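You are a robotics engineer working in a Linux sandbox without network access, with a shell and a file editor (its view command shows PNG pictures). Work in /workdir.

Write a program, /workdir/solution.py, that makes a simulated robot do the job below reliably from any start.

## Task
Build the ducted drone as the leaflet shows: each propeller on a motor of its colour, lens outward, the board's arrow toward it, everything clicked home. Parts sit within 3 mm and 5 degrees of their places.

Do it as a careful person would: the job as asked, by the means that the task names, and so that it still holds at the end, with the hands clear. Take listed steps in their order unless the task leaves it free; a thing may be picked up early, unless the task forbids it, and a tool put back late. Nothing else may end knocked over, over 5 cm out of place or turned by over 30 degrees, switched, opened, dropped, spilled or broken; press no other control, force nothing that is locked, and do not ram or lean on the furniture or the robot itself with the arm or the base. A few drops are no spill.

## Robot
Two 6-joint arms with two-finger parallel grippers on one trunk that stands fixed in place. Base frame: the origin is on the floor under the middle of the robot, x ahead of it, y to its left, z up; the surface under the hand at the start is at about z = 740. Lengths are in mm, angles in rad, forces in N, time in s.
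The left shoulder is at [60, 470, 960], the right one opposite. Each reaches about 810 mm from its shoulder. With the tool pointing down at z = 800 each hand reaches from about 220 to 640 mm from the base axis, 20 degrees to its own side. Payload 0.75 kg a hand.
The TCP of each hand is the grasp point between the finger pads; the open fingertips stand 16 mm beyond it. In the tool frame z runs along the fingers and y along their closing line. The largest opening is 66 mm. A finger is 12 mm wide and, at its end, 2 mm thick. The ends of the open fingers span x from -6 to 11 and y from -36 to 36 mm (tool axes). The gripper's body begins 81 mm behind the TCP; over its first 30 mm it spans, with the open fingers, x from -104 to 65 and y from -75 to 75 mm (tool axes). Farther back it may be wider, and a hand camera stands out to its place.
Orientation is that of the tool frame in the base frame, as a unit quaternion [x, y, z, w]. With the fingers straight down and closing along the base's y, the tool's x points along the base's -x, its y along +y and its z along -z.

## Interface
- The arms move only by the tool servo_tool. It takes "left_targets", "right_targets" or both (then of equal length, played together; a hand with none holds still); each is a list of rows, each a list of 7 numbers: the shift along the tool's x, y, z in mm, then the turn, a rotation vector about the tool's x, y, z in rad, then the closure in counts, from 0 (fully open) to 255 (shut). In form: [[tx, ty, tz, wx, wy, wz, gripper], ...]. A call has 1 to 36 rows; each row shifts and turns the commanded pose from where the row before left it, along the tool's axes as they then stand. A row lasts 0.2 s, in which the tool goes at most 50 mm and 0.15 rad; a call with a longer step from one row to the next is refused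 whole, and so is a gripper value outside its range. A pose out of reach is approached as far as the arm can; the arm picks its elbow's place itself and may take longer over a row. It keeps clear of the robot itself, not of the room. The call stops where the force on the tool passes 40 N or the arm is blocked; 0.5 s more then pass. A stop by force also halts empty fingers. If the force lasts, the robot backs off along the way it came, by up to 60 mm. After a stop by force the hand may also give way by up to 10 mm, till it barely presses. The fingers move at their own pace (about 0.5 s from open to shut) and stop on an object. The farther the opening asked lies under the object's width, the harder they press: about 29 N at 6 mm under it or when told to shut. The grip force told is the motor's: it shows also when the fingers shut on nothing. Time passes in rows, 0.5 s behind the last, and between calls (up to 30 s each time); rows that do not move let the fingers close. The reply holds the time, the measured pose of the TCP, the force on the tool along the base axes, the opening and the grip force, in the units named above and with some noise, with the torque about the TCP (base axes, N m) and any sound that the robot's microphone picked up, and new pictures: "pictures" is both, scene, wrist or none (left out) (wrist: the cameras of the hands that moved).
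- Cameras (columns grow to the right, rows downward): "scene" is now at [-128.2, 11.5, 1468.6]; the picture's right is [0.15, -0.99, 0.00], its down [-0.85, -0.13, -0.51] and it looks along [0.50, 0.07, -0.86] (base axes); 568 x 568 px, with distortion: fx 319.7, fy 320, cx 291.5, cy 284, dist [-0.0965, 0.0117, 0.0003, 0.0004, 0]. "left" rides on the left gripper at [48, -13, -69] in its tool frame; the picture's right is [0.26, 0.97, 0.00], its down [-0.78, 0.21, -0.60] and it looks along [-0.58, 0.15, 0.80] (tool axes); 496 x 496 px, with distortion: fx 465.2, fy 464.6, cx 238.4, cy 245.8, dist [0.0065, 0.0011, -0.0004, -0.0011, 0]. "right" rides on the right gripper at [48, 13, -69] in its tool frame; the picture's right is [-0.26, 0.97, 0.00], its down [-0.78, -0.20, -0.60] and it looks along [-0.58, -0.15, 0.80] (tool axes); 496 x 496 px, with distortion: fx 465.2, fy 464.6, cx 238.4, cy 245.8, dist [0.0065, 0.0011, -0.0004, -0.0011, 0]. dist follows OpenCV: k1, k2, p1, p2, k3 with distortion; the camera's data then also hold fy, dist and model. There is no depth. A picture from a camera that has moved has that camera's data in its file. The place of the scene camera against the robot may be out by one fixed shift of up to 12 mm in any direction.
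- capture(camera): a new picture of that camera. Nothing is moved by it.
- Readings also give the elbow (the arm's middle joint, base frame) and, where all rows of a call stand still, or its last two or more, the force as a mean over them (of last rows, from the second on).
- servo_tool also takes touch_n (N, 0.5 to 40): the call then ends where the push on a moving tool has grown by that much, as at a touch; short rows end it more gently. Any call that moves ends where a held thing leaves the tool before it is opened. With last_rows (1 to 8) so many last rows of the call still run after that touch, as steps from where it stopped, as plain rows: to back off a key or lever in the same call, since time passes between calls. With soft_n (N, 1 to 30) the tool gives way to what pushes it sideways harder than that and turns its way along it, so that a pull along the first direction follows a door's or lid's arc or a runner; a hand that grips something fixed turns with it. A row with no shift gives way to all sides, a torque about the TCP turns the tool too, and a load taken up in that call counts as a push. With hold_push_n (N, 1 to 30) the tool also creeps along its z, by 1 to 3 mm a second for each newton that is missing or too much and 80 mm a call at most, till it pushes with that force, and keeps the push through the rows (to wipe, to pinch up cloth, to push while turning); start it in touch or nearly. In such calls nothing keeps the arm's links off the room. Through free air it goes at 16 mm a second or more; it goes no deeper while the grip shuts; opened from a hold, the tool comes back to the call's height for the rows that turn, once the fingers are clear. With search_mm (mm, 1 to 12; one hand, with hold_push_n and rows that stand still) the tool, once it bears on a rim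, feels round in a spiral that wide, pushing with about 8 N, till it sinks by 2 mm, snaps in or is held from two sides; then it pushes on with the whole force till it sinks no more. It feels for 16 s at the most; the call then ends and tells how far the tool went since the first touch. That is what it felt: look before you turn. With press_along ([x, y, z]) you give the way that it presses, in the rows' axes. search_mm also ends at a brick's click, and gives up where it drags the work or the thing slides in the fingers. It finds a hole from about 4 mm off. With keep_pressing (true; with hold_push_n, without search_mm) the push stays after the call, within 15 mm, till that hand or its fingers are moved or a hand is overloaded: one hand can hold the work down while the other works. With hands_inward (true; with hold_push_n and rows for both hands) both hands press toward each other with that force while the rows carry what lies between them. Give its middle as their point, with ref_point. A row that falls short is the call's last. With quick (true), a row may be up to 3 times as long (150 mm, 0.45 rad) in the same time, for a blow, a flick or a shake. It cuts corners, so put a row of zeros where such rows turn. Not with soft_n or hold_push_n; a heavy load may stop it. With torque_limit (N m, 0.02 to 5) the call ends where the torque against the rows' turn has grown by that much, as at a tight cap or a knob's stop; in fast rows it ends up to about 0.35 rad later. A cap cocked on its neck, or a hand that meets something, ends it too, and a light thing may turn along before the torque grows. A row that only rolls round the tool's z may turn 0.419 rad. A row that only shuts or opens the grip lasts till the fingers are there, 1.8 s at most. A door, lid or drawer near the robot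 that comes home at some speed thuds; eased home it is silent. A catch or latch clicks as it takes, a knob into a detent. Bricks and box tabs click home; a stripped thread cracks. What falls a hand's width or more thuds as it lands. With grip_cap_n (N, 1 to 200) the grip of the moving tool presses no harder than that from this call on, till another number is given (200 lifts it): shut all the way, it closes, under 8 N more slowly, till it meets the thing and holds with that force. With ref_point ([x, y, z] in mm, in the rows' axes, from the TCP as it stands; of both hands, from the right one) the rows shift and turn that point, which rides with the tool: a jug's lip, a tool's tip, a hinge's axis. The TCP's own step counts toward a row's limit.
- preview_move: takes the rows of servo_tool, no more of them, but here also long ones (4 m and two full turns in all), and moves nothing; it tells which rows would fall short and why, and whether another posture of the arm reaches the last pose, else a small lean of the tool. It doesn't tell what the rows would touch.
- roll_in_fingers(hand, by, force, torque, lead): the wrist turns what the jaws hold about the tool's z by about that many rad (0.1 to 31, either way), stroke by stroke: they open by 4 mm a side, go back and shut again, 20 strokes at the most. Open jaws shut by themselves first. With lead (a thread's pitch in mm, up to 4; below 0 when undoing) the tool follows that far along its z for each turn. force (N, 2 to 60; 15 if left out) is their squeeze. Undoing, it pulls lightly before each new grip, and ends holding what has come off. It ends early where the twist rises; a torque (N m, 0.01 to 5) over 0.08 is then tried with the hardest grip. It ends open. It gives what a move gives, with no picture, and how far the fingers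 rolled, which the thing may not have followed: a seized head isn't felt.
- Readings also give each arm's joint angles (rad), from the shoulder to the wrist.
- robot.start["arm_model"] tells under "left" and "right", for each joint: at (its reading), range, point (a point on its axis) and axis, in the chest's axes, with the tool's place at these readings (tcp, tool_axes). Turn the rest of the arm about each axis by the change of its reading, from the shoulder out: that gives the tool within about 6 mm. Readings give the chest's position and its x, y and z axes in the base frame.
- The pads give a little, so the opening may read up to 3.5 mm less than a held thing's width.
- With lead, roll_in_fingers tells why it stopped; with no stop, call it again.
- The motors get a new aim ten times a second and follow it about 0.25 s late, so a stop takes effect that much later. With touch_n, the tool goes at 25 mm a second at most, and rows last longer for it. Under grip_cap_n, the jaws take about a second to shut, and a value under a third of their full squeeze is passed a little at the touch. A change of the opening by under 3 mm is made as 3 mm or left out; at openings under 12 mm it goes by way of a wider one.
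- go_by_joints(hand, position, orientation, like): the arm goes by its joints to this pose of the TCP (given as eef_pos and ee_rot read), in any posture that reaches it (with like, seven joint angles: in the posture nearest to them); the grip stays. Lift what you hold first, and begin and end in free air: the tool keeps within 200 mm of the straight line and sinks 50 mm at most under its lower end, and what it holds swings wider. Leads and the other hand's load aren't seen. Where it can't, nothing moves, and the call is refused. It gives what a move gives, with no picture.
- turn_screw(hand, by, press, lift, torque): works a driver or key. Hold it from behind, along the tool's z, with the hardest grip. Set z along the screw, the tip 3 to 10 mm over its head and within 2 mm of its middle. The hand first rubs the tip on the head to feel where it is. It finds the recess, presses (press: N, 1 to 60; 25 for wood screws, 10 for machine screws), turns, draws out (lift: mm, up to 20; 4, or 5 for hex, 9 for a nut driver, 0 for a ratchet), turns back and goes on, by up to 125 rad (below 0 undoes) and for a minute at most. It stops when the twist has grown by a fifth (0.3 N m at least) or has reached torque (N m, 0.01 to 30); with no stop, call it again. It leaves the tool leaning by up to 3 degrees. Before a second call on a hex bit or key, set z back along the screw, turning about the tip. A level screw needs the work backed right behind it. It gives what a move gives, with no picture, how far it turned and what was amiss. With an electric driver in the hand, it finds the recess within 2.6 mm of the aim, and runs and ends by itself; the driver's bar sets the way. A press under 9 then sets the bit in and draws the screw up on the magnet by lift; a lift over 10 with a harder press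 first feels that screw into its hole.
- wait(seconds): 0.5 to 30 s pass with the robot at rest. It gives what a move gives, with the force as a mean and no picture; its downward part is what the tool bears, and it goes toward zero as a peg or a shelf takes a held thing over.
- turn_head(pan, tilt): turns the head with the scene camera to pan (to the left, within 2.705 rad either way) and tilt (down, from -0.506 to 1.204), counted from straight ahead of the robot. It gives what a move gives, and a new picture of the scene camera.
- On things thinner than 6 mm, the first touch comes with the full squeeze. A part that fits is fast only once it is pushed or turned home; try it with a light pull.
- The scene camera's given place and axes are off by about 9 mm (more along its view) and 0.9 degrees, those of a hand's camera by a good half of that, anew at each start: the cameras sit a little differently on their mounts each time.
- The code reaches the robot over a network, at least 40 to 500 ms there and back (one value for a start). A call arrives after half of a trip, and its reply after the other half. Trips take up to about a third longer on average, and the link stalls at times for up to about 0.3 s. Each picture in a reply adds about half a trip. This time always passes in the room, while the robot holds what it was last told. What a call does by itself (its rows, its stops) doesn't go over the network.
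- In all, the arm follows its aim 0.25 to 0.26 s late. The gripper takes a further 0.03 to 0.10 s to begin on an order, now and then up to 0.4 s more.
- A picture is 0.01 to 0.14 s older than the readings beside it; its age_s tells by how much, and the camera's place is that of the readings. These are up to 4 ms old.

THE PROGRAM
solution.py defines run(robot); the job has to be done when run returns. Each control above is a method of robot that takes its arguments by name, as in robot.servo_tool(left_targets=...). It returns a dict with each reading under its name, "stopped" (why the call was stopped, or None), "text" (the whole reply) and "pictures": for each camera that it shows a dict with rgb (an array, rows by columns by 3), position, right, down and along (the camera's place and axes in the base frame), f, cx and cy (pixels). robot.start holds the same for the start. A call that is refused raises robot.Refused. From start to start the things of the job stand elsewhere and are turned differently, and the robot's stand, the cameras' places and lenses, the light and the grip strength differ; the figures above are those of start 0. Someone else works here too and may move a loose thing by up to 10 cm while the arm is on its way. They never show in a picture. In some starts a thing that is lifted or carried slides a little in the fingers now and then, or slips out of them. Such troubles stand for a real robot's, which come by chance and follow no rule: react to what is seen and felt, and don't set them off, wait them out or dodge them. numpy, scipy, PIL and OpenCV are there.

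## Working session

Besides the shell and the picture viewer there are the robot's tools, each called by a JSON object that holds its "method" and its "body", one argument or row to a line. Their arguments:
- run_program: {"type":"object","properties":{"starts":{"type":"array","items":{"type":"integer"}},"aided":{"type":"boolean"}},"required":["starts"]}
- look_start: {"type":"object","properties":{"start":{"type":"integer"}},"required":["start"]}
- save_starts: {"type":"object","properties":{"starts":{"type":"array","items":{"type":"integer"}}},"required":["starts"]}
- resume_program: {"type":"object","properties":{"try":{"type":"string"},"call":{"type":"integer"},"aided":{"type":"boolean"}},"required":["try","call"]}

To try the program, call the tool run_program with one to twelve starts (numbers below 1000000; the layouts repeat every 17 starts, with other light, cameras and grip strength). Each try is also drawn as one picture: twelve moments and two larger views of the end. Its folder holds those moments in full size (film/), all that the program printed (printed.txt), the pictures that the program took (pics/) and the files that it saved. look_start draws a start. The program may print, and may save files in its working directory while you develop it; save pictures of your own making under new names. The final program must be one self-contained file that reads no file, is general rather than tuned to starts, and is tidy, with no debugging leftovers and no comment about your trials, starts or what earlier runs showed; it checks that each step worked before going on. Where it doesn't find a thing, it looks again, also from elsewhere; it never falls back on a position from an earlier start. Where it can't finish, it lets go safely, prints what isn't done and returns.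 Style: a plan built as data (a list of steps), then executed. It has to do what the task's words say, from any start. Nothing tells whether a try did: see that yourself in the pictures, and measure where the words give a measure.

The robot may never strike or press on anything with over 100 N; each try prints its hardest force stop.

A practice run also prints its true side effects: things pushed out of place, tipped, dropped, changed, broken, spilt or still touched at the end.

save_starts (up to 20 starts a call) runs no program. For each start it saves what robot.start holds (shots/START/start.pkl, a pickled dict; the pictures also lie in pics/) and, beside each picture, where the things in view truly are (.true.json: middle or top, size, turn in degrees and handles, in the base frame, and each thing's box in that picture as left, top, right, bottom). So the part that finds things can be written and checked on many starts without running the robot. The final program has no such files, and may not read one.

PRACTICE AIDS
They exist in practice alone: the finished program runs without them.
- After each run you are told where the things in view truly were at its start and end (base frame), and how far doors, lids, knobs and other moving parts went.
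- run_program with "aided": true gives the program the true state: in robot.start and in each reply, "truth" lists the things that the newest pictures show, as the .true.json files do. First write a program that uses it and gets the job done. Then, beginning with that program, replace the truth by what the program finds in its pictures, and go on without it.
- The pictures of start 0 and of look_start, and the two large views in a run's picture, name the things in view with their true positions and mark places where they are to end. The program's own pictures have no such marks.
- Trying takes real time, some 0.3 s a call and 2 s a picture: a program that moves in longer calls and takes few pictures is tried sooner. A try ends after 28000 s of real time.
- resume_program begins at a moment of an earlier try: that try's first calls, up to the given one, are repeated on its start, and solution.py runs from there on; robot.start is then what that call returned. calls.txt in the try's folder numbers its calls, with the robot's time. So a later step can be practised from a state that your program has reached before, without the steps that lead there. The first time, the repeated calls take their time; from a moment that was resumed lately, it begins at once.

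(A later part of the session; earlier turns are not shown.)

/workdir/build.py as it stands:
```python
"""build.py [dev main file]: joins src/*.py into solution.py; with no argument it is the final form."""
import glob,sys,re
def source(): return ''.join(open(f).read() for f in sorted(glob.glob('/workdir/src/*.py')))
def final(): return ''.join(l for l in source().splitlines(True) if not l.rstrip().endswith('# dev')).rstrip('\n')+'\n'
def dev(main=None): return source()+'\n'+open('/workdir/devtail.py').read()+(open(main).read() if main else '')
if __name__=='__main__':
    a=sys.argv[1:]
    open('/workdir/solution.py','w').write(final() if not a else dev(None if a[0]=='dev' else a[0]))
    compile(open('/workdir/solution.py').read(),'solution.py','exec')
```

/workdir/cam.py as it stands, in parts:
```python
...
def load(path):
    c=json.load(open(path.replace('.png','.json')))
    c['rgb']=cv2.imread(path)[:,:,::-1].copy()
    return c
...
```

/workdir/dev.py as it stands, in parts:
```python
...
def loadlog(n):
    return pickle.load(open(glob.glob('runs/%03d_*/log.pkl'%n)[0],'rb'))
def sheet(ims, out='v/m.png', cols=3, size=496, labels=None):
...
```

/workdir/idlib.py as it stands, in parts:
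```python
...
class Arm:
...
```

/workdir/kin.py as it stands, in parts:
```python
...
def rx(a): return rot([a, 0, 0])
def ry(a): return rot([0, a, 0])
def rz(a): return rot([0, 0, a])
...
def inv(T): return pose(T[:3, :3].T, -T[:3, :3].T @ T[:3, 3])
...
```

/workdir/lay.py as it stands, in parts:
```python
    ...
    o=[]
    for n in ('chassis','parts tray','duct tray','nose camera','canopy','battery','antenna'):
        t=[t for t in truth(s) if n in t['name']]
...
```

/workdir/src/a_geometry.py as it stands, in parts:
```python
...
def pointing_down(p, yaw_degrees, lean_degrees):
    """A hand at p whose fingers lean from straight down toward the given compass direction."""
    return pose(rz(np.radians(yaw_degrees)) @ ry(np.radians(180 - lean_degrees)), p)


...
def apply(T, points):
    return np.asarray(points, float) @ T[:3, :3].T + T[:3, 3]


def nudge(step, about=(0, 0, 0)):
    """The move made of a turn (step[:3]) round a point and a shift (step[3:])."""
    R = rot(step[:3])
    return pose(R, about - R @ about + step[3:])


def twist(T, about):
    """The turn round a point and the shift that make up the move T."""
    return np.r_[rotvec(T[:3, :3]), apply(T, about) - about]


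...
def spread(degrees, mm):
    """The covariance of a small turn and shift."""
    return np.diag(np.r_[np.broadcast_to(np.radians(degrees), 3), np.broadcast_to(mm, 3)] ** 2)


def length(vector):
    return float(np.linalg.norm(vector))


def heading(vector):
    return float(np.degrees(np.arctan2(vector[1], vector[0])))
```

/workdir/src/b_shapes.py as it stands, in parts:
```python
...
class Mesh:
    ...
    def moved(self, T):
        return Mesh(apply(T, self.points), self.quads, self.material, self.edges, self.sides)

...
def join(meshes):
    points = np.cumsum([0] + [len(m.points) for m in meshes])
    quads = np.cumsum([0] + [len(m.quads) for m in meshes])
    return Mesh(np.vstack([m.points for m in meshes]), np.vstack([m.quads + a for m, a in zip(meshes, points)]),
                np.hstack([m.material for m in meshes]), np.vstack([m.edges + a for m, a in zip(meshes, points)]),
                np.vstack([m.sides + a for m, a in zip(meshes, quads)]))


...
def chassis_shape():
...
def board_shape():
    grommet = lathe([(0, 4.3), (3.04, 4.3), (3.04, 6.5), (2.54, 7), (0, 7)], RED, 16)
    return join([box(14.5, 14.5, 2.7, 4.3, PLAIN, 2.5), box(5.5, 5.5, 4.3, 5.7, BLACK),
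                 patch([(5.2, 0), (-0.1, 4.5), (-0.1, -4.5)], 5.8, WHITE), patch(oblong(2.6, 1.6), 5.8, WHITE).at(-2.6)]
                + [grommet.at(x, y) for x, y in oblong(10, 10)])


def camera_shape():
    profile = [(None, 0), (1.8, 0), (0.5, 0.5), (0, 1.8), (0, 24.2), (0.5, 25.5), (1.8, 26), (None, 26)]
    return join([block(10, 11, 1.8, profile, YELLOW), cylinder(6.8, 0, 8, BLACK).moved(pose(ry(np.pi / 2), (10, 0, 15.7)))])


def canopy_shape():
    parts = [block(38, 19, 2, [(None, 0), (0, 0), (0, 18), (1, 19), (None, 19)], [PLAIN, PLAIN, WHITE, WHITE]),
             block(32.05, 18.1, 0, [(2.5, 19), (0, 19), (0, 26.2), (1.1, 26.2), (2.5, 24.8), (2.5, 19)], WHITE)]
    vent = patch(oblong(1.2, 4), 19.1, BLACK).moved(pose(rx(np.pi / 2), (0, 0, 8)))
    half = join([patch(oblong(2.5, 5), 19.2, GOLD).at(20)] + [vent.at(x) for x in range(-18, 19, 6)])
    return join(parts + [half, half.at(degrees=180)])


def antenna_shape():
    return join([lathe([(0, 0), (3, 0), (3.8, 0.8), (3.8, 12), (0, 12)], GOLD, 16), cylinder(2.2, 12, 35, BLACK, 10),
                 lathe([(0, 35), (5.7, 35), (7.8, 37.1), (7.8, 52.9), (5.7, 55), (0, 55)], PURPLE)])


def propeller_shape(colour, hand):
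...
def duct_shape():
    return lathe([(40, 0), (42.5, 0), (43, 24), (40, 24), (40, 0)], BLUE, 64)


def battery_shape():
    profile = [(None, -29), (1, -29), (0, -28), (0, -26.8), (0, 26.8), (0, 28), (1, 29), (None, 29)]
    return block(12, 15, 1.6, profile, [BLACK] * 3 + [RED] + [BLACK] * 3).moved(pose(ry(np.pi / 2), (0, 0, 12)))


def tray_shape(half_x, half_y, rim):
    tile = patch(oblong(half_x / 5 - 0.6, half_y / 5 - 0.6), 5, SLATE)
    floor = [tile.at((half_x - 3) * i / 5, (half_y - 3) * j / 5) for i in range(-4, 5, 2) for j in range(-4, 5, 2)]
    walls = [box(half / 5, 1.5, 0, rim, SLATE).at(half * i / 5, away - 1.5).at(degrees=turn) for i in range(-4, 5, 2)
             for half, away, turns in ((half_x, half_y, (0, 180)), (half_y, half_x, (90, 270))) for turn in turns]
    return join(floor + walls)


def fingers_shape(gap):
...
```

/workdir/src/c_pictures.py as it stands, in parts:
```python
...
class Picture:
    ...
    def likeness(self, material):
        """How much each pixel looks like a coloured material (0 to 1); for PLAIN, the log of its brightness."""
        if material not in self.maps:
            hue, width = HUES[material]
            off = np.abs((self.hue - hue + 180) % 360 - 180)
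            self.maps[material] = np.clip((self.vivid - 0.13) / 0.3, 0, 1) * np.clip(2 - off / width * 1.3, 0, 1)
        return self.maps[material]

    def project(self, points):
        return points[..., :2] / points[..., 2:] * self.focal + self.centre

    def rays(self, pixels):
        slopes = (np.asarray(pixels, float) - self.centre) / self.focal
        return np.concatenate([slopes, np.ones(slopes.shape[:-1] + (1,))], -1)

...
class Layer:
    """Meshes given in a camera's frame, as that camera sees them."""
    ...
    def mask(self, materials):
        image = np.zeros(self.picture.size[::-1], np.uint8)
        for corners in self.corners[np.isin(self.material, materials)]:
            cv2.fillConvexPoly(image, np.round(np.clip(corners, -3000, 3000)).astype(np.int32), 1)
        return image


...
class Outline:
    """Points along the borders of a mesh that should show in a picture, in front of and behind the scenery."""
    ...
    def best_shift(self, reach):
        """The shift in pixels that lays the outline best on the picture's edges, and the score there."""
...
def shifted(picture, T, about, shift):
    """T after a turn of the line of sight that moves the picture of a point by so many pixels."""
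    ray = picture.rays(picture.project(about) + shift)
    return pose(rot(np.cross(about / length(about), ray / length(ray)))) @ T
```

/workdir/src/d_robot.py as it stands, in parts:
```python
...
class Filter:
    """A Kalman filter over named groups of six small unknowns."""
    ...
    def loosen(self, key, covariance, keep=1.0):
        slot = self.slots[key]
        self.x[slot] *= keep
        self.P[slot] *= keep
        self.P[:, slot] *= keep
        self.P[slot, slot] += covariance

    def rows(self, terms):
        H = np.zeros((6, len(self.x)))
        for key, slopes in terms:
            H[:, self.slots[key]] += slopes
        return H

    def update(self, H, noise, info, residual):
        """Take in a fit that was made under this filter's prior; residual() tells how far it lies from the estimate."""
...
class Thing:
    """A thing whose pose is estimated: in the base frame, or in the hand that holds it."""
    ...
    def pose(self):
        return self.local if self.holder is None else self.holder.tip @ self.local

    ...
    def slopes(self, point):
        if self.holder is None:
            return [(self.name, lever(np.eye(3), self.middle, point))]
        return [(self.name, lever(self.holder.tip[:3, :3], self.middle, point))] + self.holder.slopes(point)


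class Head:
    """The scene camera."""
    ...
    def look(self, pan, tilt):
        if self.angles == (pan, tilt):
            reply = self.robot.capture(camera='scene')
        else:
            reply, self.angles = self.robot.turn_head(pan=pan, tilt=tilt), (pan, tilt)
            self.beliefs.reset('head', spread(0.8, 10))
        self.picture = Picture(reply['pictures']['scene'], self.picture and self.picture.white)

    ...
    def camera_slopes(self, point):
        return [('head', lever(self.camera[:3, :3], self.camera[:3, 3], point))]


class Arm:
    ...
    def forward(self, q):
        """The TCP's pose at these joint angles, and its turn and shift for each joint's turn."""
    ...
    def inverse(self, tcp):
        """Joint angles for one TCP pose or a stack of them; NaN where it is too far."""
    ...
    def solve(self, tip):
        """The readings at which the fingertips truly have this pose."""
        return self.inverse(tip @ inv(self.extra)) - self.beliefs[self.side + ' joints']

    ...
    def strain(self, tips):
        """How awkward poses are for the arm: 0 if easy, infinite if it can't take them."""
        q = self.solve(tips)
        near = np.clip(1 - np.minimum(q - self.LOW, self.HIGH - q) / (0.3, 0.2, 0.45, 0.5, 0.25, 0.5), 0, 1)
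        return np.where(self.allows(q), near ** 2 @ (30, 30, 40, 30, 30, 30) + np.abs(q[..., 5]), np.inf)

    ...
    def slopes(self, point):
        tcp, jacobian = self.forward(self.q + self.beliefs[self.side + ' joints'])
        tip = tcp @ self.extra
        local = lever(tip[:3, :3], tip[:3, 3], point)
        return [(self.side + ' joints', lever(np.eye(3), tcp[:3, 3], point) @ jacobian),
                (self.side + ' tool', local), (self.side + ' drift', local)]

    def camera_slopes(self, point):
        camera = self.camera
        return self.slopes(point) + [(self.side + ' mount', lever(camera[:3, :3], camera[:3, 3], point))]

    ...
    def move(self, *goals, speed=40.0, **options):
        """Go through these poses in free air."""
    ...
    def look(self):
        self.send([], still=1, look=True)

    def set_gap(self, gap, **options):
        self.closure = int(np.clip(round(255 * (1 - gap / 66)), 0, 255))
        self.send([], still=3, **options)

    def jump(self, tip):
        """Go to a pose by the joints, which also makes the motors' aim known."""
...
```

```bash
cd /workdir && cat > src/c_s_kinds.py <<'E'
# ====================================================================== kinds of things
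Grasp = namedtuple('Grasp', 'tip width gap cost')


def pinches(point, width, yaws, leans, gap=None, cost=0.0):
    """Ways to pinch a part at a point of it: the fingers' pose in the part's frame and the opening to come with."""
    return [Grasp(pointing_down(np.add(point, (0, 0, 3 * abs(np.sin(np.radians(lean))))), yaw, lean), width,
                  gap or min(width + 20, 66), cost + 0.3 * abs(lean) - 0.1 * lean)
            for yaw in yaws for lean in leans]


class Kind:
    """What is known of a kind of thing.

    It is spotted by a blob of its colour that lies at anchor and is about blob mm in radius. It looks the same after
    a turn of period degrees (0: any turn). rests are the ways it may lie, the usual one first; stand is how far above
    the parts tray's floor it is served.
    """

    def __init__(self, mesh, colour=None, blob=0.0, period=360, anchor=None, rests=(np.eye(3),), tilt=1.0, stand=0.0,
                 grasps=()):
        self.mesh, self.colour, self.blob, self.period = mesh, colour, blob, period
        self.rests, self.tilt, self.stand, self.grasps = rests, tilt, stand, list(grasps)
        self.middle = (mesh.points.min(0) + mesh.points.max(0)) / 2
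        self.radius = np.linalg.norm(mesh.points - self.middle, axis=1).max()
        self.anchor = self.middle if anchor is None else np.array(anchor, float)


LEANS = (0, 8, 16, 24, 32, 40, -8, -16, -24)
ROUND, SQUARE, ENDS = range(0, 360, 15), (0, 90, 180, 270), (0, 180)
UPRIGHT, OVER, SIDES = [np.eye(3)], [rx(np.pi)], [rx(np.pi / 2), rx(-np.pi / 2)]

FINGERS = Kind(fingers_shape(62))
FINGERS.middle, FINGERS.radius = np.array([0, 0, -10.0]), 30.0
PARTS_TRAY = Kind(tray_shape(145, 110, 18), SLATE, 110, 180, tilt=0.1)
DUCT_TRAY = Kind(tray_shape(125, 125, 11), SLATE, 110, 90, tilt=0.1)
CHASSIS = Kind(chassis_shape(), YELLOW, 13, anchor=(NOSE, 0, 9), tilt=0.1,
               grasps=[g for x, y in MOTORS for g in pinches((x, y, 7), 18.4, ROUND, LEANS[:5], 34)])
BOARD = Kind(board_shape(), RED, 15, rests=UPRIGHT + OVER, stand=8, grasps=pinches((0, 0, 0.5), 29, SQUARE, LEANS))
CAMERA = Kind(camera_shape(), YELLOW, 14, anchor=(0, 0, 15), rests=UPRIGHT + OVER + SIDES + [ry(-np.pi / 2)],
              grasps=pinches((0, 0, 14), 22, ENDS, LEANS))
CANOPY = Kind(canopy_shape(), WHITE, 26, 180, anchor=(0, 0, 20), rests=UPRIGHT + OVER + SIDES[:1],
              grasps=pinches((0, 0, 11), 38, ENDS, LEANS))
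ANTENNA = Kind(antenna_shape(), PURPLE, 10, anchor=(0, 0, 45), rests=[ry(np.radians(87)), np.eye(3)], tilt=8.0,
               grasps=pinches((0, 0, 41), 15.6, ROUND, LEANS))
PROPELLERS = {colour: Kind(propeller_shape(colour, hand), colour, 22, 180, tilt=2.0, stand=8,
                           grasps=pinches((0, 0, 2), 10.7, ENDS, LEANS, 30))
              for colour, hand in ((PINK, -1), (GREEN, 1))}
DUCT = Kind(duct_shape(), BLUE, 43, 0,
            grasps=[g for yaw in ROUND for g in pinches(rz(np.radians(yaw)) @ (41.5, 0, 14), 3, (yaw - 90, yaw + 90), LEANS, 18)])
BATTERY = Kind(battery_shape(), RED, 22, 180, anchor=(0, 0, 16), rests=UPRIGHT + SIDES[:1],
               grasps=pinches((0, 0, 12), 30, ENDS, LEANS) + pinches((0, 0, 12), 58, (90, 270), LEANS, cost=15))


E
cat > src/e_world.py <<'E'
# ====================================================================== seeing
CELL = 2.5
GRID = np.stack(np.meshgrid(np.arange(150, 800, CELL), np.arange(-620, 620, CELL), indexing='ij'), -1)


def plan_view(eye, image, height):
    """A picture's map as seen from straight above at a height; NaN outside the picture."""
    points = apply(inv(eye.camera), np.dstack([GRID, np.full(GRID.shape[:2], height)]))
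    pixels = np.where(points[..., 2:] > 50, eye.picture.project(points), -9).astype(np.float32)
    return cv2.remap(image, pixels[..., 0], pixels[..., 1], cv2.INTER_LINEAR, borderValue=np.nan)


def blurred(image, mm):
    return ndimage.gaussian_filter(np.nan_to_num(image), mm / CELL, truncate=2.5)


def on_level(eye, pixel, height):
    """Where the line of sight through a pixel meets a height."""
    camera = eye.camera
    ray = camera[:3, :3] @ eye.picture.rays(pixel)
    return camera[:3, 3] + ray * (height - camera[2, 3]) / ray[2]


class World:
    """All that is known of the things and of where the hands and cameras truly are."""

    def __init__(self, robot):
        self.beliefs = beliefs = Filter()
        self.head, self.left, self.right = Head(robot, beliefs), Arm(robot, 'left', beliefs), Arm(robot, 'right', beliefs)
        self.arms, self.edge = (self.right, self.left), None
        kinds = {'parts tray': PARTS_TRAY, 'duct tray': DUCT_TRAY, 'chassis': CHASSIS, 'battery': BATTERY,
                 'flight board': BOARD, 'nose camera': CAMERA, 'canopy': CANOPY, 'antenna': ANTENNA,
                 **{f'pink propeller {n}': PROPELLERS[PINK] for n in (1, 2)},
                 **{f'green propeller {n}': PROPELLERS[GREEN] for n in (1, 2)},
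                 **{f'duct {n}': DUCT for n in (1, 2, 3, 4)}}
        self.things = {name: Thing(name, kind, beliefs) for name, kind in kinds.items()}
        self.chassis, self.trays = self.things['chassis'], (self.things['parts tray'], self.things['duct tray'])

    def known(self, *but):
        return [thing for thing in self.things.values() if thing.guess is not None and thing not in but]

    def floor(self, point):
        """The height of the table or tray under a point."""
        for tray in self.trays:
            if tray.guess is not None and (np.abs(apply(inv(tray.pose), point)) < tray.mesh.points.max(0))[:2].all():
                return TABLE + 5
        return TABLE

    def scenery(self, eye, but):
        view = inv(eye.camera)
        things = [thing for thing in self.known() + [self.left.fingers, self.right.fingers] if thing is not but]
        return Layer(eye.picture, [thing.mesh.moved(view @ thing.pose) for thing in things
                                   if in_view(apply(view, thing.middle), 1.3 * thing.kind.radius, eye.picture)])

    def compare(self, eye, thing, scenery):
        """Fit a thing to a picture near its expected pose: the fit, how odd it is, and a function to accept it."""
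        view, middle, picture = inv(eye.camera), thing.middle, eye.picture
        about, expected = apply(view, middle), view @ thing.pose
        H = self.beliefs.rows(thing.slopes(middle)) - self.beliefs.rows(eye.camera_slopes(middle))
        H = np.kron(np.eye(2), view[:3, :3]) @ H
        grain = 0.1 + 0.3 * length(about) / picture.focal[0]
        noise = spread(np.degrees(1.5 * grain / thing.kind.radius), (grain, grain, 3 * grain))
        doubt, start = H @ self.beliefs.P @ H.T + noise, expected
        scale = picture.focal[0] / length(about)
        blur, (turns, axes) = scale * np.sqrt(doubt[3, 3] + doubt[4, 4]), np.linalg.eigh(doubt[:3, :3])
        if blur > 3:
            step = 9 / (scale * thing.kind.radius)
            n = min(int(2.5 * np.sqrt(turns[-1]) / step), 7)
            trials = [nudge(np.r_[i * step * axes[:, -1], 0, 0, 0], about) @ expected for i in range(-n, n + 1)]
            shifts = [Outline(thing.mesh.moved(T), scenery, 5).best_shift(min(2.5 * blur + 4, 110)) for T in trials]
            best = np.argmax([score for _, score in shifts])
            start = shifted(picture, trials[best], about, shifts[best][0])
        result = fit(thing.mesh, scenery, expected, doubt, about, start)

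        def residual():
            return twist(result.pose @ inv(thing.pose) @ eye.camera, about)

        oddness = residual() @ np.linalg.solve(doubt, residual())
        DEBUG.update(thing=thing, result=result, odd=oddness, blur=blur, res=residual())  # dev
        return result, oddness, lambda: self.beliefs.update(H, noise, result.info, residual)

    def track(self, eye, thing, leeways=((3, 3), (9, 12))):
        """Refine a thing's pose from the newest picture, allowing for more and more of a move. True if it is seen."""
        scenery = self.scenery(eye, thing)
        if len(Outline(thing.mesh.moved(inv(eye.camera) @ thing.pose), scenery, 3.5)) < 10:
            return False
        for leeway in (None,) + tuple(leeways):
            if leeway and thing.holder:
                self.beliefs.loosen(thing.name, spread(leeway[0] * np.array([0.4, 1, 0.4]), leeway[1] * np.array([0.5, 0.1, 0.5])))
            elif leeway:
                self.beliefs.loosen(thing.name, spread((thing.kind.tilt, thing.kind.tilt, leeway[0]), (leeway[1], leeway[1], thing.kind.tilt)))
            result, oddness, accept = self.compare(eye, thing, scenery)
            report(eye, 'track')  # dev
            if result.share > 0.55 and result.hits >= 10 and oddness < 30:
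                accept()
                return True
        return False

    def spots(self, eye, thing):
        """Pixels where a thing's colour shows and nothing known explains it, the likeliest first."""
        kind, picture, height = thing.kind, eye.picture, TABLE + 15
        if kind.colour in HUES:
            alike = [c for c in HUES if abs((HUES[c][0] - HUES[kind.colour][0] + 180) % 360 - 180) < 30]
            explained = plan_view(eye, self.scenery(eye, thing).mask(alike).astype(np.float32), height) > 0
            image = plan_view(eye, picture.likeness(kind.colour), height)
            image[ndimage.binary_dilation(explained, iterations=3)] = 0
        else:
            shade = plan_view(eye, picture.likeness(PLAIN), height)
            light = shade > np.nanpercentile(np.r_[shade[40:200].ravel(), 0], 75) - 0.3
            table = blurred(shade * light, 90) / (blurred(1.0 * light, 90) + 1e-3)
            image = np.clip((shade - table - 0.03) / 0.15 if kind.colour == WHITE else (table - shade - 0.25) / 0.3, 0, 1)
        response = blurred(image, 0.6 * kind.blob) - blurred(image, 1.3 * kind.blob)
        peaks = np.argwhere((response == ndimage.maximum_filter(response, int(1.5 * kind.blob / CELL) | 1)) & (response > 0.012))
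        places = GRID[tuple(peaks.T)]
        usual = np.exp(-(((places - (450, 0)) / (290, 560)) ** 6).sum(1))
        order = np.argsort(-response[tuple(peaks.T)] * usual)
        return [np.r_[places[i], height] for i in order[:6] if usual[i] > 0.02]

    def recognise(self, eye, thing, spot, rests):
        """Try a thing in every turn and the given ways of lying at a spot of the picture. True if it is there."""
        kind, picture, view, scenery = thing.kind, eye.picture, inv(eye.camera), self.scenery(eye, thing)
        pixel, scale = picture.project(apply(view, spot)), picture.focal[0] / length(apply(view, spot))
        floor = self.floor(spot) if thing not in self.trays else TABLE
        raise_by = kind.stand * (floor > TABLE) * 0.7
        step, trials = np.clip(np.degrees(11 / (scale * kind.radius)), 7, 18), []
        for rest in rests:
            period = kind.period if rest[2, 2] > 0.9 else 360
            for yaw in np.linspace(0, period, max(round(period / step), 1), endpoint=False):
                T = pose(rz(np.radians(yaw)) @ rest)
                anchor = apply(T, kind.anchor)
                height = floor + raise_by + anchor[2] - apply(T, kind.mesh.points)[:, 2].min()
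                T[:3, 3] = on_level(eye, pixel, height) - anchor
                shift, score = Outline(thing.mesh.moved(view @ T), scenery, 3).best_shift(scale * (0.8 * kind.blob + 4))
                T[:3, 3] = on_level(eye, pixel + shift, height) - anchor
                trials.append((score, T))
        doubt = spread((kind.tilt, kind.tilt, 0.6 * step), (5, 5, 0.3 + kind.tilt / 2 + kind.stand / 2))
        twins = [other.middle for other in self.known(thing) if other.kind.colour == kind.colour]
        fits = []
        for score, T in sorted(trials, key=lambda trial: -trial[0])[:5]:
            if score > 0.15 and all(length(apply(T, kind.middle) - twin) > 12 for twin in twins):
                thing.put(T, doubt)
                fits.append((self.compare(eye, thing, scenery)[0].merit, T))
        if fits:
            thing.put(max(fits, key=lambda entry: entry[0])[1], doubt)
            result, _, accept = self.compare(eye, thing, scenery)
            report(eye, 'recognise', [round(f[0]) for f in fits])  # dev
            if result.share > 0.6 and result.hits > 0.6 * scale * kind.radius:
                accept()
                return True
        thing.guess = None
        return False

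    def search(self, eye, thing, spots=None):
        """Look for a thing all over the newest picture. True if it is found."""
        thing.guess = thing.holder = None
        spots = self.spots(eye, thing) if spots is None else spots
        return any(self.recognise(eye, thing, spot, rests)
                   for rests in (thing.kind.rests[:1], thing.kind.rests[1:]) for spot in spots[:4])

    def measure_edge(self):
        """Find the table's near edge in the scene picture, as x = edge[0] * y + edge[1]."""
        shade = plan_view(self.head, self.head.picture.likeness(PLAIN), TABLE)
        light = ndimage.binary_opening(shade > np.nanpercentile(shade[40:200, 100:-100], 75) - 0.45, np.ones((3, 9)))
        y, x = GRID[0, 120:-120:8, 1], GRID[light.argmax(0), 0, 0][120:-120:8] - CELL / 2
        slope = np.median((x[12:] - x[:-12]) / (y[12:] - y[:-12]))
        self.edge = slope, np.median(x - slope * y)


def in_view(point, radius, picture):
    """Whether a ball, given in the camera's frame, reaches into the picture."""
    return bool((np.abs(point[:2]) - 1.4 * radius < point[2] * picture.size / picture.focal * 0.55).all())


E
cat > devtail.py <<'E'
# ---------------------------------------------------------------- development only
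import pickle, time, sys, traceback, base64, zlib
np.set_printoptions(precision=2, suppress=True, linewidth=200)
DEBUG = {}; NOTES = []; DRAW = []; CALLS = []; OPT = dict(draw=False, echo=False, base=0)
def note(*a):
    s = '%3d ' % (len(CALLS) + OPT['base']) + ' '.join(('%.2f' % x if isinstance(x, float) else str(x)) for x in a); NOTES.append(s)
    if OPT['echo']: print(s)
def describe(T):
    return '(%.1f %.1f %.1f) yaw %.1f tilt %.1f' % (*T[:3, 3], heading(T[:3, 0] if abs(T[2, 2]) > 0.7 else T[:3, 2]), np.degrees(np.arccos(np.clip(T[2, 2], -1, 1))))
def report(eye, tag, *more):
    t, r = DEBUG['thing'], DEBUG['result']
    note('  ', tag, getattr(eye, 'side', 'head'), t.name, 'share %.2f hits %d odd %.1f blur %.1f' % (r.share, r.hits, DEBUG['odd'], DEBUG['blur']), DEBUG['res'] * (57.3, 57.3, 57.3, 1, 1, 1), describe(eye.camera @ r.pose), *more)
    if OPT['draw'] and 'outline' in DEBUG: DRAW.append((len(CALLS) + OPT['base'], t.name, tag, DEBUG['outline'], DEBUG['offset'], r.share))
class Logged:
    def __init__(s, robot): s.robot, s.start, s.Refused = robot, robot.start, robot.Refused
    def __getattr__(s, name):
        def call(**kw):
            try: rep = getattr(s.robot, name)(**kw)
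            except s.Refused as e:
                note('REFUSED', name, str(e)[:200]); CALLS.append((name, kw, str(e))); raise
            d = dict(rep); d['pictures'] = {n: {k: v for k, v in p.items() if k != 'rgb'} for n, p in rep.get('pictures', {}).items()}
            CALLS.append((name, kw, d))
            odd = [l for l in rep['text'].splitlines() if not l.startswith(('time', 'left', 'right', 'chest', 'head', 'stops so far', 'truth', 'taken'))]
            if odd: note('TEXT', ' | '.join(odd)[:300])
            return rep
        return call
def save_log(robot):
    if hasattr(robot, 'replay'): return
    open('notes.txt', 'w').write('\n'.join(NOTES) + '\n')
    pickle.dump(dict(start=robot.start, calls=CALLS), open('log.pkl', 'wb'))
E
cat > m_survey.py <<'E'
def run(robot):
    r = Logged(robot)
    try:
        w = World(r)
        for arm, s in ((w.left, 1), (w.right, -1)): arm.jump(pointing_down((290, 500 * s, 990), 0, 0))
        w.head.look(0.0, 0.95)
        for arm, s in ((w.left, 1), (w.right, -1)):
            arm.move(pointing_down((300, 170 * s, 930), -45 * s, 0), look=True, still=1)
            if robot.start['time'] >= 0:
                for g in (40, 20, 0, 66): arm.set_gap(gap=g, look=True)
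            arm.move(pointing_down((300, 300 * s, 980), 0, -10), look=True, still=1)
            arm.move(pointing_down((470, 280 * s, 960), 0, 0), look=True, still=1)
            arm.move(pointing_down((290, 500 * s, 990), 0, 0))
    except Exception: traceback.print_exc()
    save_log(robot)
E
python build.py m_survey.py && cat > replay.py <<'E'
import glob,pickle,sys,types,cv2,numpy as np,build
def module(main=None):
    m=types.ModuleType('sol'); sys.modules['sol']=m; open('/tmp/sol_dev.py','w').write(build.dev(main)); exec(compile(build.dev(main),'/tmp/sol_dev.py','exec'),m.__dict__); return m
def folder(name): 
    f=glob.glob('runs/%s*'%name); assert len(f)==1,f; return f[0]
class Done(BaseException): pass
class Replay:
    replay=True
    class Refused(Exception): pass
    def __init__(s,name,stop=None):
        s.dir=folder(name); D=pickle.load(open(s.dir+'/log.pkl','rb')); s.start,s.calls,s.i,s.stop=D['start'],D['calls'],0,stop
        files=sorted(f for f in glob.glob(s.dir+'/pics/*.png')); n=sum(len(c[2]['pictures']) for c in s.calls if isinstance(c[2],dict)); s.files={}; it=iter(files[len(files)-n:])
        for i,c in enumerate(s.calls):
            if isinstance(c[2],dict):
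                for k in sorted(c[2]['pictures']): s.files[i,k]=next(it); assert k in s.files[i,k]
    def reply(s,i):
        rep=s.calls[i][2]
        if isinstance(rep,str): raise s.Refused(rep)
        return dict(rep,pictures={k:dict(p,rgb=cv2.imread(s.files[i,k])[:,:,::-1].copy()) for k,p in rep['pictures'].items()})
    def __getattr__(s,name):
        def call(**kw):
            if s.i>=len(s.calls) or s.i==s.stop: raise Done()
            n,k,rep=s.calls[s.i]
            if n!=name or set(k)!=set(kw) or k.get('pictures')!=kw.get('pictures'): print('replay diverges at call',s.i+1,n,name); raise Done()
            s.i+=1; return s.reply(s.i-1)
        return call
def drawn(entries,scale=2,crop=True):
    out=[]
    for n,name,tag,o,off,share in entries:
        p=o.picture; c=(o.pixels.min(0)+o.pixels.max(0))/2; h=int(np.clip(np.ptp(o.pixels,axis=0).max()*0.62+8,30,p.size[0]//2)) if crop else p.size[0]//2
        x0,y0=np.clip((c-h).astype(int),0,p.size-2*h); k=600/(2*h)
        img=cv2.resize(np.clip(255*(p.rgb[y0:y0+2*h,x0:x0+2*h]/255)**0.75,0,255).astype(np.uint8),(600,600),interpolation=cv2.INTER_CUBIC)
        P=lambda q: tuple(np.round(((q-(x0,y0)+0.5)*k-0.5)*16).astype(int))
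        for q,nr,f in zip(o.pixels,o.normals,off):
            if np.isfinite(f): cv2.line(img,P(q),P(q+f*nr),(255,255,0),1,cv2.LINE_AA,4)
            cv2.circle(img,P(q),24,(0,255,255) if np.isfinite(f) else (255,0,0),-1,cv2.LINE_AA,4)
        cv2.putText(img,'%d %s %.2f'%(n,name,share),(4,24),0,0.9,(255,255,0),2); out.append(img)
    return out
def sheet(ims,cols=4,size=380,labels=None,out='v/m.png'):
    import dev; dev.sheet(ims,out,cols,size,labels)
E
python - <<'E'
import replay,pickle,numpy as np
S=replay.module(); 
class R: start=pickle.load(open('shots/0/start.pkl','rb'))
w=S.World(R); a=w.left
for q in ([.3,.2,1.5,.4,1.2,-.7],[-.9,.6,1.0,-.3,.9,2.5]):
    print(a.inverse(a.forward(np.array(q))[0]))
print(a.mount, a.solve(S.pointing_down((290,500,990),0,0)), a.strain(np.array([S.pointing_down((470,280,960),0,0)]*2)))
print({n:(len(t.cloud),len(t.mesh.quads)) for n,t in w.things.items()})
E
```

```text
[ 0.3  0.2  1.5  0.4  1.2 -0.7]
[-0.9  0.6  1.  -0.3  0.9  2.5]
[[  0.26  -0.77  -0.58  44.49]
 [  0.97   0.21   0.15 -13.8 ]
 [  0.    -0.6    0.8  -85.63]
 [  0.     0.     0.     1.  ]] [ 0.13 -0.4   2.15 -0.    1.39  0.13] [0.43 0.43]
{'parts tray': (3477, 440), 'duct tray': (3349, 440), 'chassis': (4263, 2060), 'battery': (389, 112), 'flight board': (146, 330), 'nose camera': (258, 184), 'canopy': (653, 212), 'antenna': (263, 214), 'pink propeller 1': (166, 152), 'pink propeller 2': (166, 152), 'green propeller 1': (166, 152), 'green propeller 2': (166, 152), 'duct 1': (1264, 256), 'duct 2': (1264, 256), 'duct 3': (1264, 256), 'duct 4': (1264, 256)}
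```

{"method": "run_program", "body": {
  "starts": [1,3,4,8,10,13,15,16]
}}

```text
start 1: the program ran to its end; ended at 44 s after 19 calls; force stops 0; side effects: none; picture: runs/007_start1/film.png
truly, at the start (base frame, mm): ducted drone chassis middle [432.0, 104.0, 753.0], turned -92.0 degrees; flight board middle [416.0, -102.0, 756.0], turned -98.0 degrees; duct middle [335.0, 424.0, 757.0], turned -92.0 degrees; small green propeller middle [300.0, -95.0, 758.0], turned -98.0 degrees; duct middle [446.0, 413.0, 757.0], turned 167.0 degrees; small pink propeller middle [347.0, -102.0, 758.0], turned -98.0 degrees; duct middle [335.0, 286.0, 757.0], turned 173.0 degrees; small pink propeller middle [285.0, -198.0, 758.0], turned -98.0 degrees; duct middle [448.0, 301.0, 757.0], turned -92.0 degrees; small green propeller middle [333.0, -205.0, 758.0], turned -98.0 degrees; nose camera middle [410.0, -188.0, 758.0], turned 128.0 degrees; tail antenna middle [388.0, -32.0, 748.0], turned 101.0 degrees; canopy middle [481.0, -162.0, 758.0], turned -6.0 degrees; clip-in battery middle [499.0, -244.0, 757.0], turned 88.0 degrees; small parts tray middle [403.0, -163.0, 749.0], turned -98.0 degrees; duct tray middle [392.0, 363.0, 745.0], turned -92.0 degrees
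truly, at the end (base frame, mm): ducted drone chassis middle [432.0, 104.0, 753.0], turned -92.0 degrees; flight board middle [416.0, -102.0, 756.0], turned -98.0 degrees; duct middle [335.0, 424.0, 757.0], turned -92.0 degrees; small green propeller middle [300.0, -95.0, 758.0], turned -98.0 degrees; duct middle [446.0, 413.0, 757.0], turned 167.0 degrees; small pink propeller middle [347.0, -102.0, 758.0], turned -98.0 degrees; duct middle [335.0, 286.0, 757.0], turned 173.0 degrees; small pink propeller middle [285.0, -198.0, 758.0], turned -98.0 degrees; duct middle [448.0, 301.0, 757.0], turned -92.0 degrees; small green propeller middle [333.0, -205.0, 758.0], turned -98.0 degrees; nose camera middle [410.0, -188.0, 758.0], turned 128.0 degrees; tail antenna middle [388.0, -32.0, 748.0], turned 101.0 degrees; canopy middle [481.0, -162.0, 758.0], turned -6.0 degrees; clip-in battery middle [499.0, -244.0, 757.0], turned 88.0 degrees; duct tray middle [392.0, 363.0, 745.0], turned -92.0 degrees; small parts tray middle [403.0, -163.0, 749.0], turned -98.0 degrees

start 3: the program ran to its end; ended at 39 s after 19 calls; force stops 0; side effects: none; picture: runs/007_start3/film.png
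truly, at the start (base frame, mm): ducted drone chassis middle [553.0, 49.0, 753.0], turned 21.0 degrees; flight board middle [485.0, -157.0, 756.0], turned -79.0 degrees; duct middle [436.0, 411.0, 757.0], turned -95.0 degrees; small green propeller middle [373.0, -187.0, 758.0], turned -79.0 degrees; duct middle [553.0, 400.0, 757.0], turned -95.0 degrees; small pink propeller middle [420.0, -179.0, 758.0], turned -79.0 degrees; duct middle [438.0, 286.0, 757.0], turned -100.0 degrees; small pink propeller middle [392.0, -290.0, 758.0], turned -79.0 degrees; duct middle [542.0, 282.0, 757.0], turned -95.0 degrees; small green propeller middle [439.0, -281.0, 758.0], turned -79.0 degrees; nose camera middle [527.0, -118.0, 758.0], turned 107.0 degrees; tail antenna middle [469.0, -111.0, 754.0], turned 51.0 degrees; canopy middle [566.0, -155.0, 758.0], turned -79.0 degrees; clip-in battery middle [612.0, -266.0, 757.0], turned -125.0 degrees; small parts tray middle [493.0, -218.0, 749.0], turned -79.0 degrees; duct tray middle [489.0, 347.0, 745.0], turned -95.0 degrees
truly, at the end (base frame, mm): ducted drone chassis middle [553.0, 49.0, 753.0], turned 21.0 degrees; flight board middle [485.0, -157.0, 756.0], turned -79.0 degrees; duct middle [436.0, 411.0, 757.0], turned -95.0 degrees; small green propeller middle [373.0, -187.0, 758.0], turned -79.0 degrees; duct middle [553.0, 400.0, 757.0], turned -95.0 degrees; small pink propeller middle [420.0, -179.0, 758.0], turned -79.0 degrees; duct middle [438.0, 286.0, 757.0], turned -100.0 degrees; small pink propeller middle [392.0, -290.0, 758.0], turned -79.0 degrees; duct middle [542.0, 282.0, 757.0], turned -95.0 degrees; small green propeller middle [439.0, -281.0, 758.0], turned -79.0 degrees; nose camera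 middle [527.0, -118.0, 758.0], turned 107.0 degrees; tail antenna middle [469.0, -111.0, 754.0], turned 51.0 degrees; canopy middle [566.0, -155.0, 758.0], turned -79.0 degrees; clip-in battery middle [612.0, -266.0, 757.0], turned -125.0 degrees; duct tray middle [489.0, 347.0, 745.0], turned -95.0 degrees; small parts tray middle [493.0, -218.0, 749.0], turned -79.0 degrees

start 4: the program ran to its end; ended at 40 s after 19 calls; force stops 0; side effects: none; picture: runs/007_start4/film.png
truly, at the start (base frame, mm): ducted drone chassis middle [519.0, -21.0, 753.0], turned 26.0 degrees; flight board middle [441.0, -230.0, 756.0], turned -91.0 degrees; duct middle [361.0, 316.0, 757.0], turned 38.0 degrees; small green propeller middle [325.0, -238.0, 758.0], turned -91.0 degrees; duct middle [495.0, 318.0, 757.0], turned -89.0 degrees; small pink propeller middle [373.0, -239.0, 758.0], turned -91.0 degrees; duct middle [379.0, 197.0, 757.0], turned -89.0 degrees; small pink propeller middle [324.0, -342.0, 758.0], turned -91.0 degrees; duct middle [497.0, 200.0, 757.0], turned -89.0 degrees; small green propeller middle [372.0, -343.0, 758.0], turned -91.0 degrees; nose camera middle [478.0, -295.0, 758.0], turned -31.0 degrees; tail antenna middle [382.0, -411.0, 752.0], turned -72.0 degrees; canopy middle [641.0, -245.0, 753.0], turned -173.0 degrees; clip-in battery middle [529.0, -275.0, 757.0], turned -1.0 degrees; small parts tray middle [437.0, -291.0, 749.0], turned -91.0 degrees; duct tray middle [437.0, 257.0, 745.0], turned -89.0 degrees
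truly, at the end (base frame, mm): ducted drone chassis middle [519.0, -21.0, 753.0], turned 26.0 degrees; flight board middle [441.0, -230.0, 756.0], turned -91.0 degrees; duct middle [361.0, 316.0, 757.0], turned 38.0 degrees; small green propeller middle [325.0, -238.0, 758.0], turned -91.0 degrees; duct middle [495.0, 318.0, 757.0], turned -89.0 degrees; small pink propeller middle [373.0, -239.0, 758.0], turned -91.0 degrees; duct middle [379.0, 197.0, 757.0], turned -89.0 degrees; small pink propeller middle [324.0, -342.0, 758.0], turned -91.0 degrees; duct middle [497.0, 200.0, 757.0], turned -89.0 degrees; small green propeller middle [372.0, -343.0, 758.0], turned -91.0 degrees; nose camera middle [478.0, -295.0, 758.0], turned -31.0 degrees; tail antenna middle [382.0, -411.0, 752.0], turned -72.0 degrees; canopy middle [641.0, -245.0, 753.0], turned -173.0 degrees; clip-in battery middle [529.0, -275.0, 757.0], turned -1.0 degrees; small parts tray middle [437.0, -291.0, 749.0], turned -91.0 degrees; duct tray middle [437.0, 257.0, 745.0], turned -89.0 degrees

start 8: the program ran to its end; ended at 38 s after 19 calls; force stops 0; side effects: none; picture: runs/007_start8/film.png
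truly, at the start (base frame, mm): ducted drone chassis middle [516.0, 8.0, 753.0], turned -17.0 degrees; flight board middle [454.0, -200.0, 756.0], turned -90.0 degrees; duct middle [361.0, 354.0, 757.0], turned 97.0 degrees; small green propeller middle [338.0, -210.0, 758.0], turned -90.0 degrees; duct middle [497.0, 366.0, 757.0], turned -86.0 degrees; small pink propeller middle [386.0, -210.0, 758.0], turned -90.0 degrees; duct middle [388.0, 240.0, 757.0], turned -86.0 degrees; small pink propeller middle [338.0, -314.0, 758.0], turned -90.0 degrees; duct middle [506.0, 249.0, 757.0], turned -86.0 degrees; small green propeller middle [386.0, -314.0, 758.0], turned -90.0 degrees; nose camera middle [295.0, -353.0, 754.0], turned 99.0 degrees; tail antenna middle [363.0, -388.0, 748.0], turned -94.0 degrees; canopy middle [666.0, -198.0, 753.0], turned 151.0 degrees; clip-in battery middle [522.0, -317.0, 757.0], turned -68.0 degrees; small parts tray middle [450.0, -262.0, 749.0], turned -90.0 degrees; duct tray middle [443.0, 303.0, 745.0], turned -86.0 degrees
truly, at the end (base frame, mm): ducted drone chassis middle [516.0, 8.0, 753.0], turned -17.0 degrees; flight board middle [454.0, -200.0, 756.0], turned -90.0 degrees; duct middle [361.0, 354.0, 757.0], turned 97.0 degrees; small green propeller middle [338.0, -210.0, 758.0], turned -90.0 degrees; duct middle [497.0, 366.0, 757.0], turned -86.0 degrees; small pink propeller middle [386.0, -210.0, 758.0], turned -90.0 degrees; duct middle [388.0, 240.0, 757.0], turned -86.0 degrees; small pink propeller middle [338.0, -314.0, 758.0], turned -90.0 degrees; duct middle [506.0, 249.0, 757.0], turned -86.0 degrees; small green propeller middle [386.0, -314.0, 758.0], turned -90.0 degrees; nose camera middle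 [295.0, -353.0, 754.0], turned 99.0 degrees; tail antenna middle [363.0, -388.0, 748.0], turned -94.0 degrees; canopy middle [666.0, -198.0, 753.0], turned 151.0 degrees; clip-in battery middle [522.0, -317.0, 757.0], turned -68.0 degrees; duct tray middle [443.0, 303.0, 745.0], turned -86.0 degrees; small parts tray middle [450.0, -262.0, 749.0], turned -90.0 degrees

start 10: the program ran to its end; ended at 49 s after 19 calls; force stops 0; side effects: none; picture: runs/007_start10/film.png
truly, at the start (base frame, mm): ducted drone chassis middle [467.0, 13.0, 753.0], turned -93.0 degrees; flight board middle [404.0, -200.0, 756.0], turned -90.0 degrees; duct middle [338.0, 375.0, 757.0], turned 6.0 degrees; small green propeller middle [288.0, -210.0, 758.0], turned -90.0 degrees; duct middle [460.0, 361.0, 757.0], turned -90.0 degrees; small pink propeller middle [336.0, -210.0, 758.0], turned -90.0 degrees; duct middle [342.0, 265.0, 757.0], turned 176.0 degrees; small pink propeller middle [288.0, -314.0, 758.0], turned -90.0 degrees; duct middle [460.0, 243.0, 757.0], turned -90.0 degrees; small green propeller middle [336.0, -314.0, 758.0], turned -90.0 degrees; nose camera middle [432.0, -345.0, 758.0], turned -105.0 degrees; tail antenna middle [309.0, -148.0, 752.0], turned -4.0 degrees; canopy middle [484.0, -214.0, 758.0], turned -90.0 degrees; clip-in battery middle [590.0, -171.0, 752.0], turned 32.0 degrees; duct tray middle [401.0, 302.0, 745.0], turned -90.0 degrees; small parts tray middle [400.0, -262.0, 749.0], turned -90.0 degrees
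truly, at the end (base frame, mm): ducted drone chassis middle [467.0, 13.0, 753.0], turned -93.0 degrees; flight board middle [404.0, -200.0, 756.0], turned -90.0 degrees; duct middle [338.0, 375.0, 757.0], turned 6.0 degrees; small green propeller middle [288.0, -210.0, 758.0], turned -90.0 degrees; duct middle [460.0, 361.0, 757.0], turned -90.0 degrees; small pink propeller middle [336.0, -210.0, 758.0], turned -90.0 degrees; duct middle [342.0, 265.0, 757.0], turned 176.0 degrees; small pink propeller middle [288.0, -314.0, 758.0], turned -90.0 degrees; duct middle [460.0, 243.0, 757.0], turned -90.0 degrees; small green propeller middle [336.0, -314.0, 758.0], turned -90.0 degrees; nose camera middle [432.0, -345.0, 758.0], turned -105.0 degrees; tail antenna middle [309.0, -148.0, 752.0], turned -4.0 degrees; canopy middle [484.0, -214.0, 758.0], turned -90.0 degrees; clip-in battery middle [590.0, -171.0, 752.0], turned 32.0 degrees; duct tray middle [401.0, 302.0, 745.0], turned -90.0 degrees; small parts tray middle [400.0, -262.0, 749.0], turned -90.0 degrees

start 13: the program ran to its end; ended at 43 s after 19 calls; force stops 0; side effects: none; picture: runs/007_start13/film.png
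truly, at the start (base frame, mm): ducted drone chassis middle [532.0, 47.0, 753.0], turned 16.0 degrees; flight board middle [454.0, -150.0, 756.0], turned -90.0 degrees; duct middle [378.0, 394.0, 757.0], turned -87.0 degrees; small green propeller middle [338.0, -160.0, 758.0], turned -90.0 degrees; duct middle [496.0, 400.0, 757.0], turned -87.0 degrees; small pink propeller middle [386.0, -160.0, 758.0], turned -90.0 degrees; duct middle [384.0, 276.0, 757.0], turned -87.0 degrees; small pink propeller middle [338.0, -264.0, 758.0], turned -90.0 degrees; duct middle [502.0, 282.0, 757.0], turned -87.0 degrees; small green propeller middle [386.0, -264.0, 758.0], turned -90.0 degrees; nose camera middle [468.0, -219.0, 758.0], turned -110.0 degrees; tail antenna middle [293.0, -111.0, 748.0], turned 175.0 degrees; canopy middle [534.0, -164.0, 758.0], turned -90.0 degrees; clip-in battery middle [713.0, -215.0, 752.0], turned 16.0 degrees; small parts tray middle [450.0, -212.0, 749.0], turned -90.0 degrees; duct tray middle [440.0, 338.0, 745.0], turned -87.0 degrees
truly, at the end (base frame, mm): ducted drone chassis middle [532.0, 47.0, 753.0], turned 16.0 degrees; flight board middle [454.0, -150.0, 756.0], turned -90.0 degrees; duct middle [378.0, 394.0, 757.0], turned -87.0 degrees; small green propeller middle [338.0, -160.0, 758.0], turned -90.0 degrees; duct middle [496.0, 400.0, 757.0], turned -87.0 degrees; small pink propeller middle [386.0, -160.0, 758.0], turned -90.0 degrees; duct middle [384.0, 276.0, 757.0], turned -87.0 degrees; small pink propeller middle [338.0, -264.0, 758.0], turned -90.0 degrees; duct middle [502.0, 282.0, 757.0], turned -87.0 degrees; small green propeller middle [386.0, -264.0, 758.0], turned -90.0 degrees; nose camera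 middle [468.0, -219.0, 758.0], turned -110.0 degrees; tail antenna middle [293.0, -111.0, 748.0], turned 175.0 degrees; canopy middle [534.0, -164.0, 758.0], turned -90.0 degrees; clip-in battery middle [713.0, -215.0, 752.0], turned 16.0 degrees; duct tray middle [440.0, 338.0, 745.0], turned -87.0 degrees; small parts tray middle [450.0, -212.0, 749.0], turned -90.0 degrees

start 15: the program ran to its end; ended at 43 s after 19 calls; force stops 0; side effects: none; picture: runs/007_start15/film.png
truly, at the start (base frame, mm): ducted drone chassis middle [516.0, 13.0, 753.0], turned 163.0 degrees; flight board middle [445.0, -198.0, 756.0], turned -88.0 degrees; duct middle [392.0, 411.0, 757.0], turned -94.0 degrees; small green propeller middle [330.0, -213.0, 758.0], turned -88.0 degrees; duct middle [509.0, 403.0, 757.0], turned -94.0 degrees; small pink propeller middle [378.0, -211.0, 758.0], turned -88.0 degrees; duct middle [384.0, 293.0, 757.0], turned -94.0 degrees; small pink propeller middle [334.0, -317.0, 758.0], turned -88.0 degrees; duct middle [501.0, 285.0, 757.0], turned -94.0 degrees; small green propeller middle [382.0, -315.0, 758.0], turned -88.0 degrees; nose camera middle [444.0, -264.0, 758.0], turned -88.0 degrees; tail antenna middle [454.0, -302.0, 753.0], turned 11.0 degrees; canopy middle [651.0, -228.0, 753.0], turned -167.0 degrees; clip-in battery middle [528.0, -263.0, 757.0], turned 129.0 degrees; small parts tray middle [444.0, -260.0, 749.0], turned -88.0 degrees
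truly, at the end (base frame, mm): ducted drone chassis middle [516.0, 13.0, 753.0], turned 163.0 degrees; flight board middle [445.0, -198.0, 756.0], turned -88.0 degrees; duct middle [392.0, 411.0, 757.0], turned -94.0 degrees; small green propeller middle [330.0, -213.0, 758.0], turned -88.0 degrees; duct middle [509.0, 403.0, 757.0], turned -94.0 degrees; small pink propeller middle [378.0, -211.0, 758.0], turned -88.0 degrees; duct middle [384.0, 293.0, 757.0], turned -94.0 degrees; small pink propeller middle [334.0, -317.0, 758.0], turned -88.0 degrees; duct middle [501.0, 285.0, 757.0], turned -94.0 degrees; small green propeller middle [382.0, -315.0, 758.0], turned -88.0 degrees; nose camera middle [444.0, -264.0, 758.0], turned -88.0 degrees; tail antenna middle [454.0, -302.0, 753.0], turned 11.0 degrees; canopy middle [651.0, -228.0, 753.0], turned -167.0 degrees; clip-in battery middle [528.0, -263.0, 757.0], turned 129.0 degrees; duct tray middle [446.0, 348.0, 745.0], turned -94.0 degrees; small parts tray middle [444.0, -260.0, 749.0], turned -88.0 degrees

start 16: the program ran to its end; ended at 39 s after 19 calls; force stops 0; side effects: none; picture: runs/007_start16/film.png
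truly, at the start (base frame, mm): ducted drone chassis middle [455.0, 94.0, 753.0], turned -98.0 degrees; flight board middle [404.0, -100.0, 756.0], turned -90.0 degrees; duct middle [317.0, 435.0, 757.0], turned 81.0 degrees; small green propeller middle [288.0, -110.0, 758.0], turned -90.0 degrees; duct middle [450.0, 419.0, 757.0], turned -88.0 degrees; small pink propeller middle [336.0, -110.0, 758.0], turned -90.0 degrees; duct middle [336.0, 297.0, 757.0], turned -88.0 degrees; small pink propeller middle [288.0, -214.0, 758.0], turned -90.0 degrees; duct middle [454.0, 301.0, 757.0], turned -88.0 degrees; small green propeller middle [336.0, -214.0, 758.0], turned -90.0 degrees; nose camera middle [241.0, -288.0, 753.0], turned 7.0 degrees; tail antenna middle [455.0, -158.0, 753.0], turned -47.0 degrees; canopy middle [484.0, -114.0, 758.0], turned -90.0 degrees; clip-in battery middle [609.0, -136.0, 752.0], turned -8.0 degrees; duct tray middle [393.0, 358.0, 745.0], turned -88.0 degrees; small parts tray middle [400.0, -162.0, 749.0], turned -90.0 degrees
truly, at the end (base frame, mm): ducted drone chassis middle [455.0, 94.0, 753.0], turned -98.0 degrees; flight board middle [404.0, -100.0, 756.0], turned -90.0 degrees; duct middle [317.0, 435.0, 757.0], turned 81.0 degrees; small green propeller middle [288.0, -110.0, 758.0], turned -90.0 degrees; duct middle [450.0, 419.0, 757.0], turned -88.0 degrees; small pink propeller middle [336.0, -110.0, 758.0], turned -90.0 degrees; duct middle [336.0, 297.0, 757.0], turned -88.0 degrees; small pink propeller middle [288.0, -214.0, 758.0], turned -90.0 degrees; duct middle [454.0, 301.0, 757.0], turned -88.0 degrees; small green propeller middle [336.0, -214.0, 758.0], turned -90.0 degrees; nose camera middle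 [241.0, -288.0, 753.0], turned 7.0 degrees; tail antenna middle [455.0, -158.0, 753.0], turned -47.0 degrees; canopy middle [484.0, -114.0, 758.0], turned -90.0 degrees; clip-in battery middle [609.0, -136.0, 752.0], turned -8.0 degrees; duct tray middle [393.0, 358.0, 745.0], turned -88.0 degrees; small parts tray middle [400.0, -162.0, 749.0], turned -90.0 degrees
```

```bash
cd /workdir; ls runs; ls runs/*7_start1/pics; cat runs/*7_start1/notes.txt; tail -2 runs/*7_start1/calls.txt
```

```text
002_start9
003_start9
004_start9
005_start1
006_start12
006_start4
007_start1
007_start10
007_start13
007_start15
007_start16
007_start3
007_start4
007_start8
000_left.json
000_left.png
000_right.json
000_right.png
000_scene.json
000_scene.png
003_scene.json
003_scene.png
004_left.json
004_left.png
005_left.json
005_left.png
007_left.json
007_left.png
008_left.json
008_left.png
009_left.json
009_left.png
011_left.json
011_left.png
012_left.json
012_left.png
015_right.json
015_right.png
017_right.json
017_right.png
018_right.json
018_right.png
019_right.json
019_right.png
021_right.json
021_right.png
022_right.json
022_right.png
023_right.json
023_right.png
18 40.9 s servo_tool
19 44.1 s servo_toolcat: 'runs/*7_start1/notes.txt': No such file or directory
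```

```bash
cd /workdir; ls -la runs/007_start1; cat runs/007_start1/printed.txt; python - <<'E'
import replay
R=replay.Replay('007_start4'); print(len(R.calls), len(R.files))
replay.sheet([R.reply(i)['pictures'][k]['rgb'] for (i,k) in list(R.files)[:1]+list(R.files)[1:3]+list(R.files)[8:]],cols=5,size=330)
E
```

```text
total 900
drwxr-xr-x  4 agent agent   4096 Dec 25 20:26 .
drwxr-xr-x 16 agent agent   4096 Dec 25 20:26 ..
-rw-r--r--  1 agent agent    389 Jan  1  1970 calls.txt
drwxr-xr-x  2 agent agent   4096 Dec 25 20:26 film
-rw-r--r--  1 agent agent 840309 Jan  1  1970 film.png
drwxr-xr-x  2 agent agent   4096 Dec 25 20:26 pics
-rw-r--r--  1 agent agent      0 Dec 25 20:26 printed.txt
-rw-r--r--  1 agent agent  54688 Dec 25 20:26 solution.pyTraceback (most recent call last):
  File "<stdin>", line 2, in <module>
  File "/workdir/replay.py", line 11, in __init__
    s.dir=folder(name); D=pickle.load(open(s.dir+'/log.pkl','rb')); s.start,s.calls,s.i,s.stop=D['start'],D['calls'],0,stop
                                      ~~~~^^^^^^^^^^^^^^^^^^^^^^^
FileNotFoundError: [Errno 2] No such file or directory: 'runs/007_start4/log.pkl'
```

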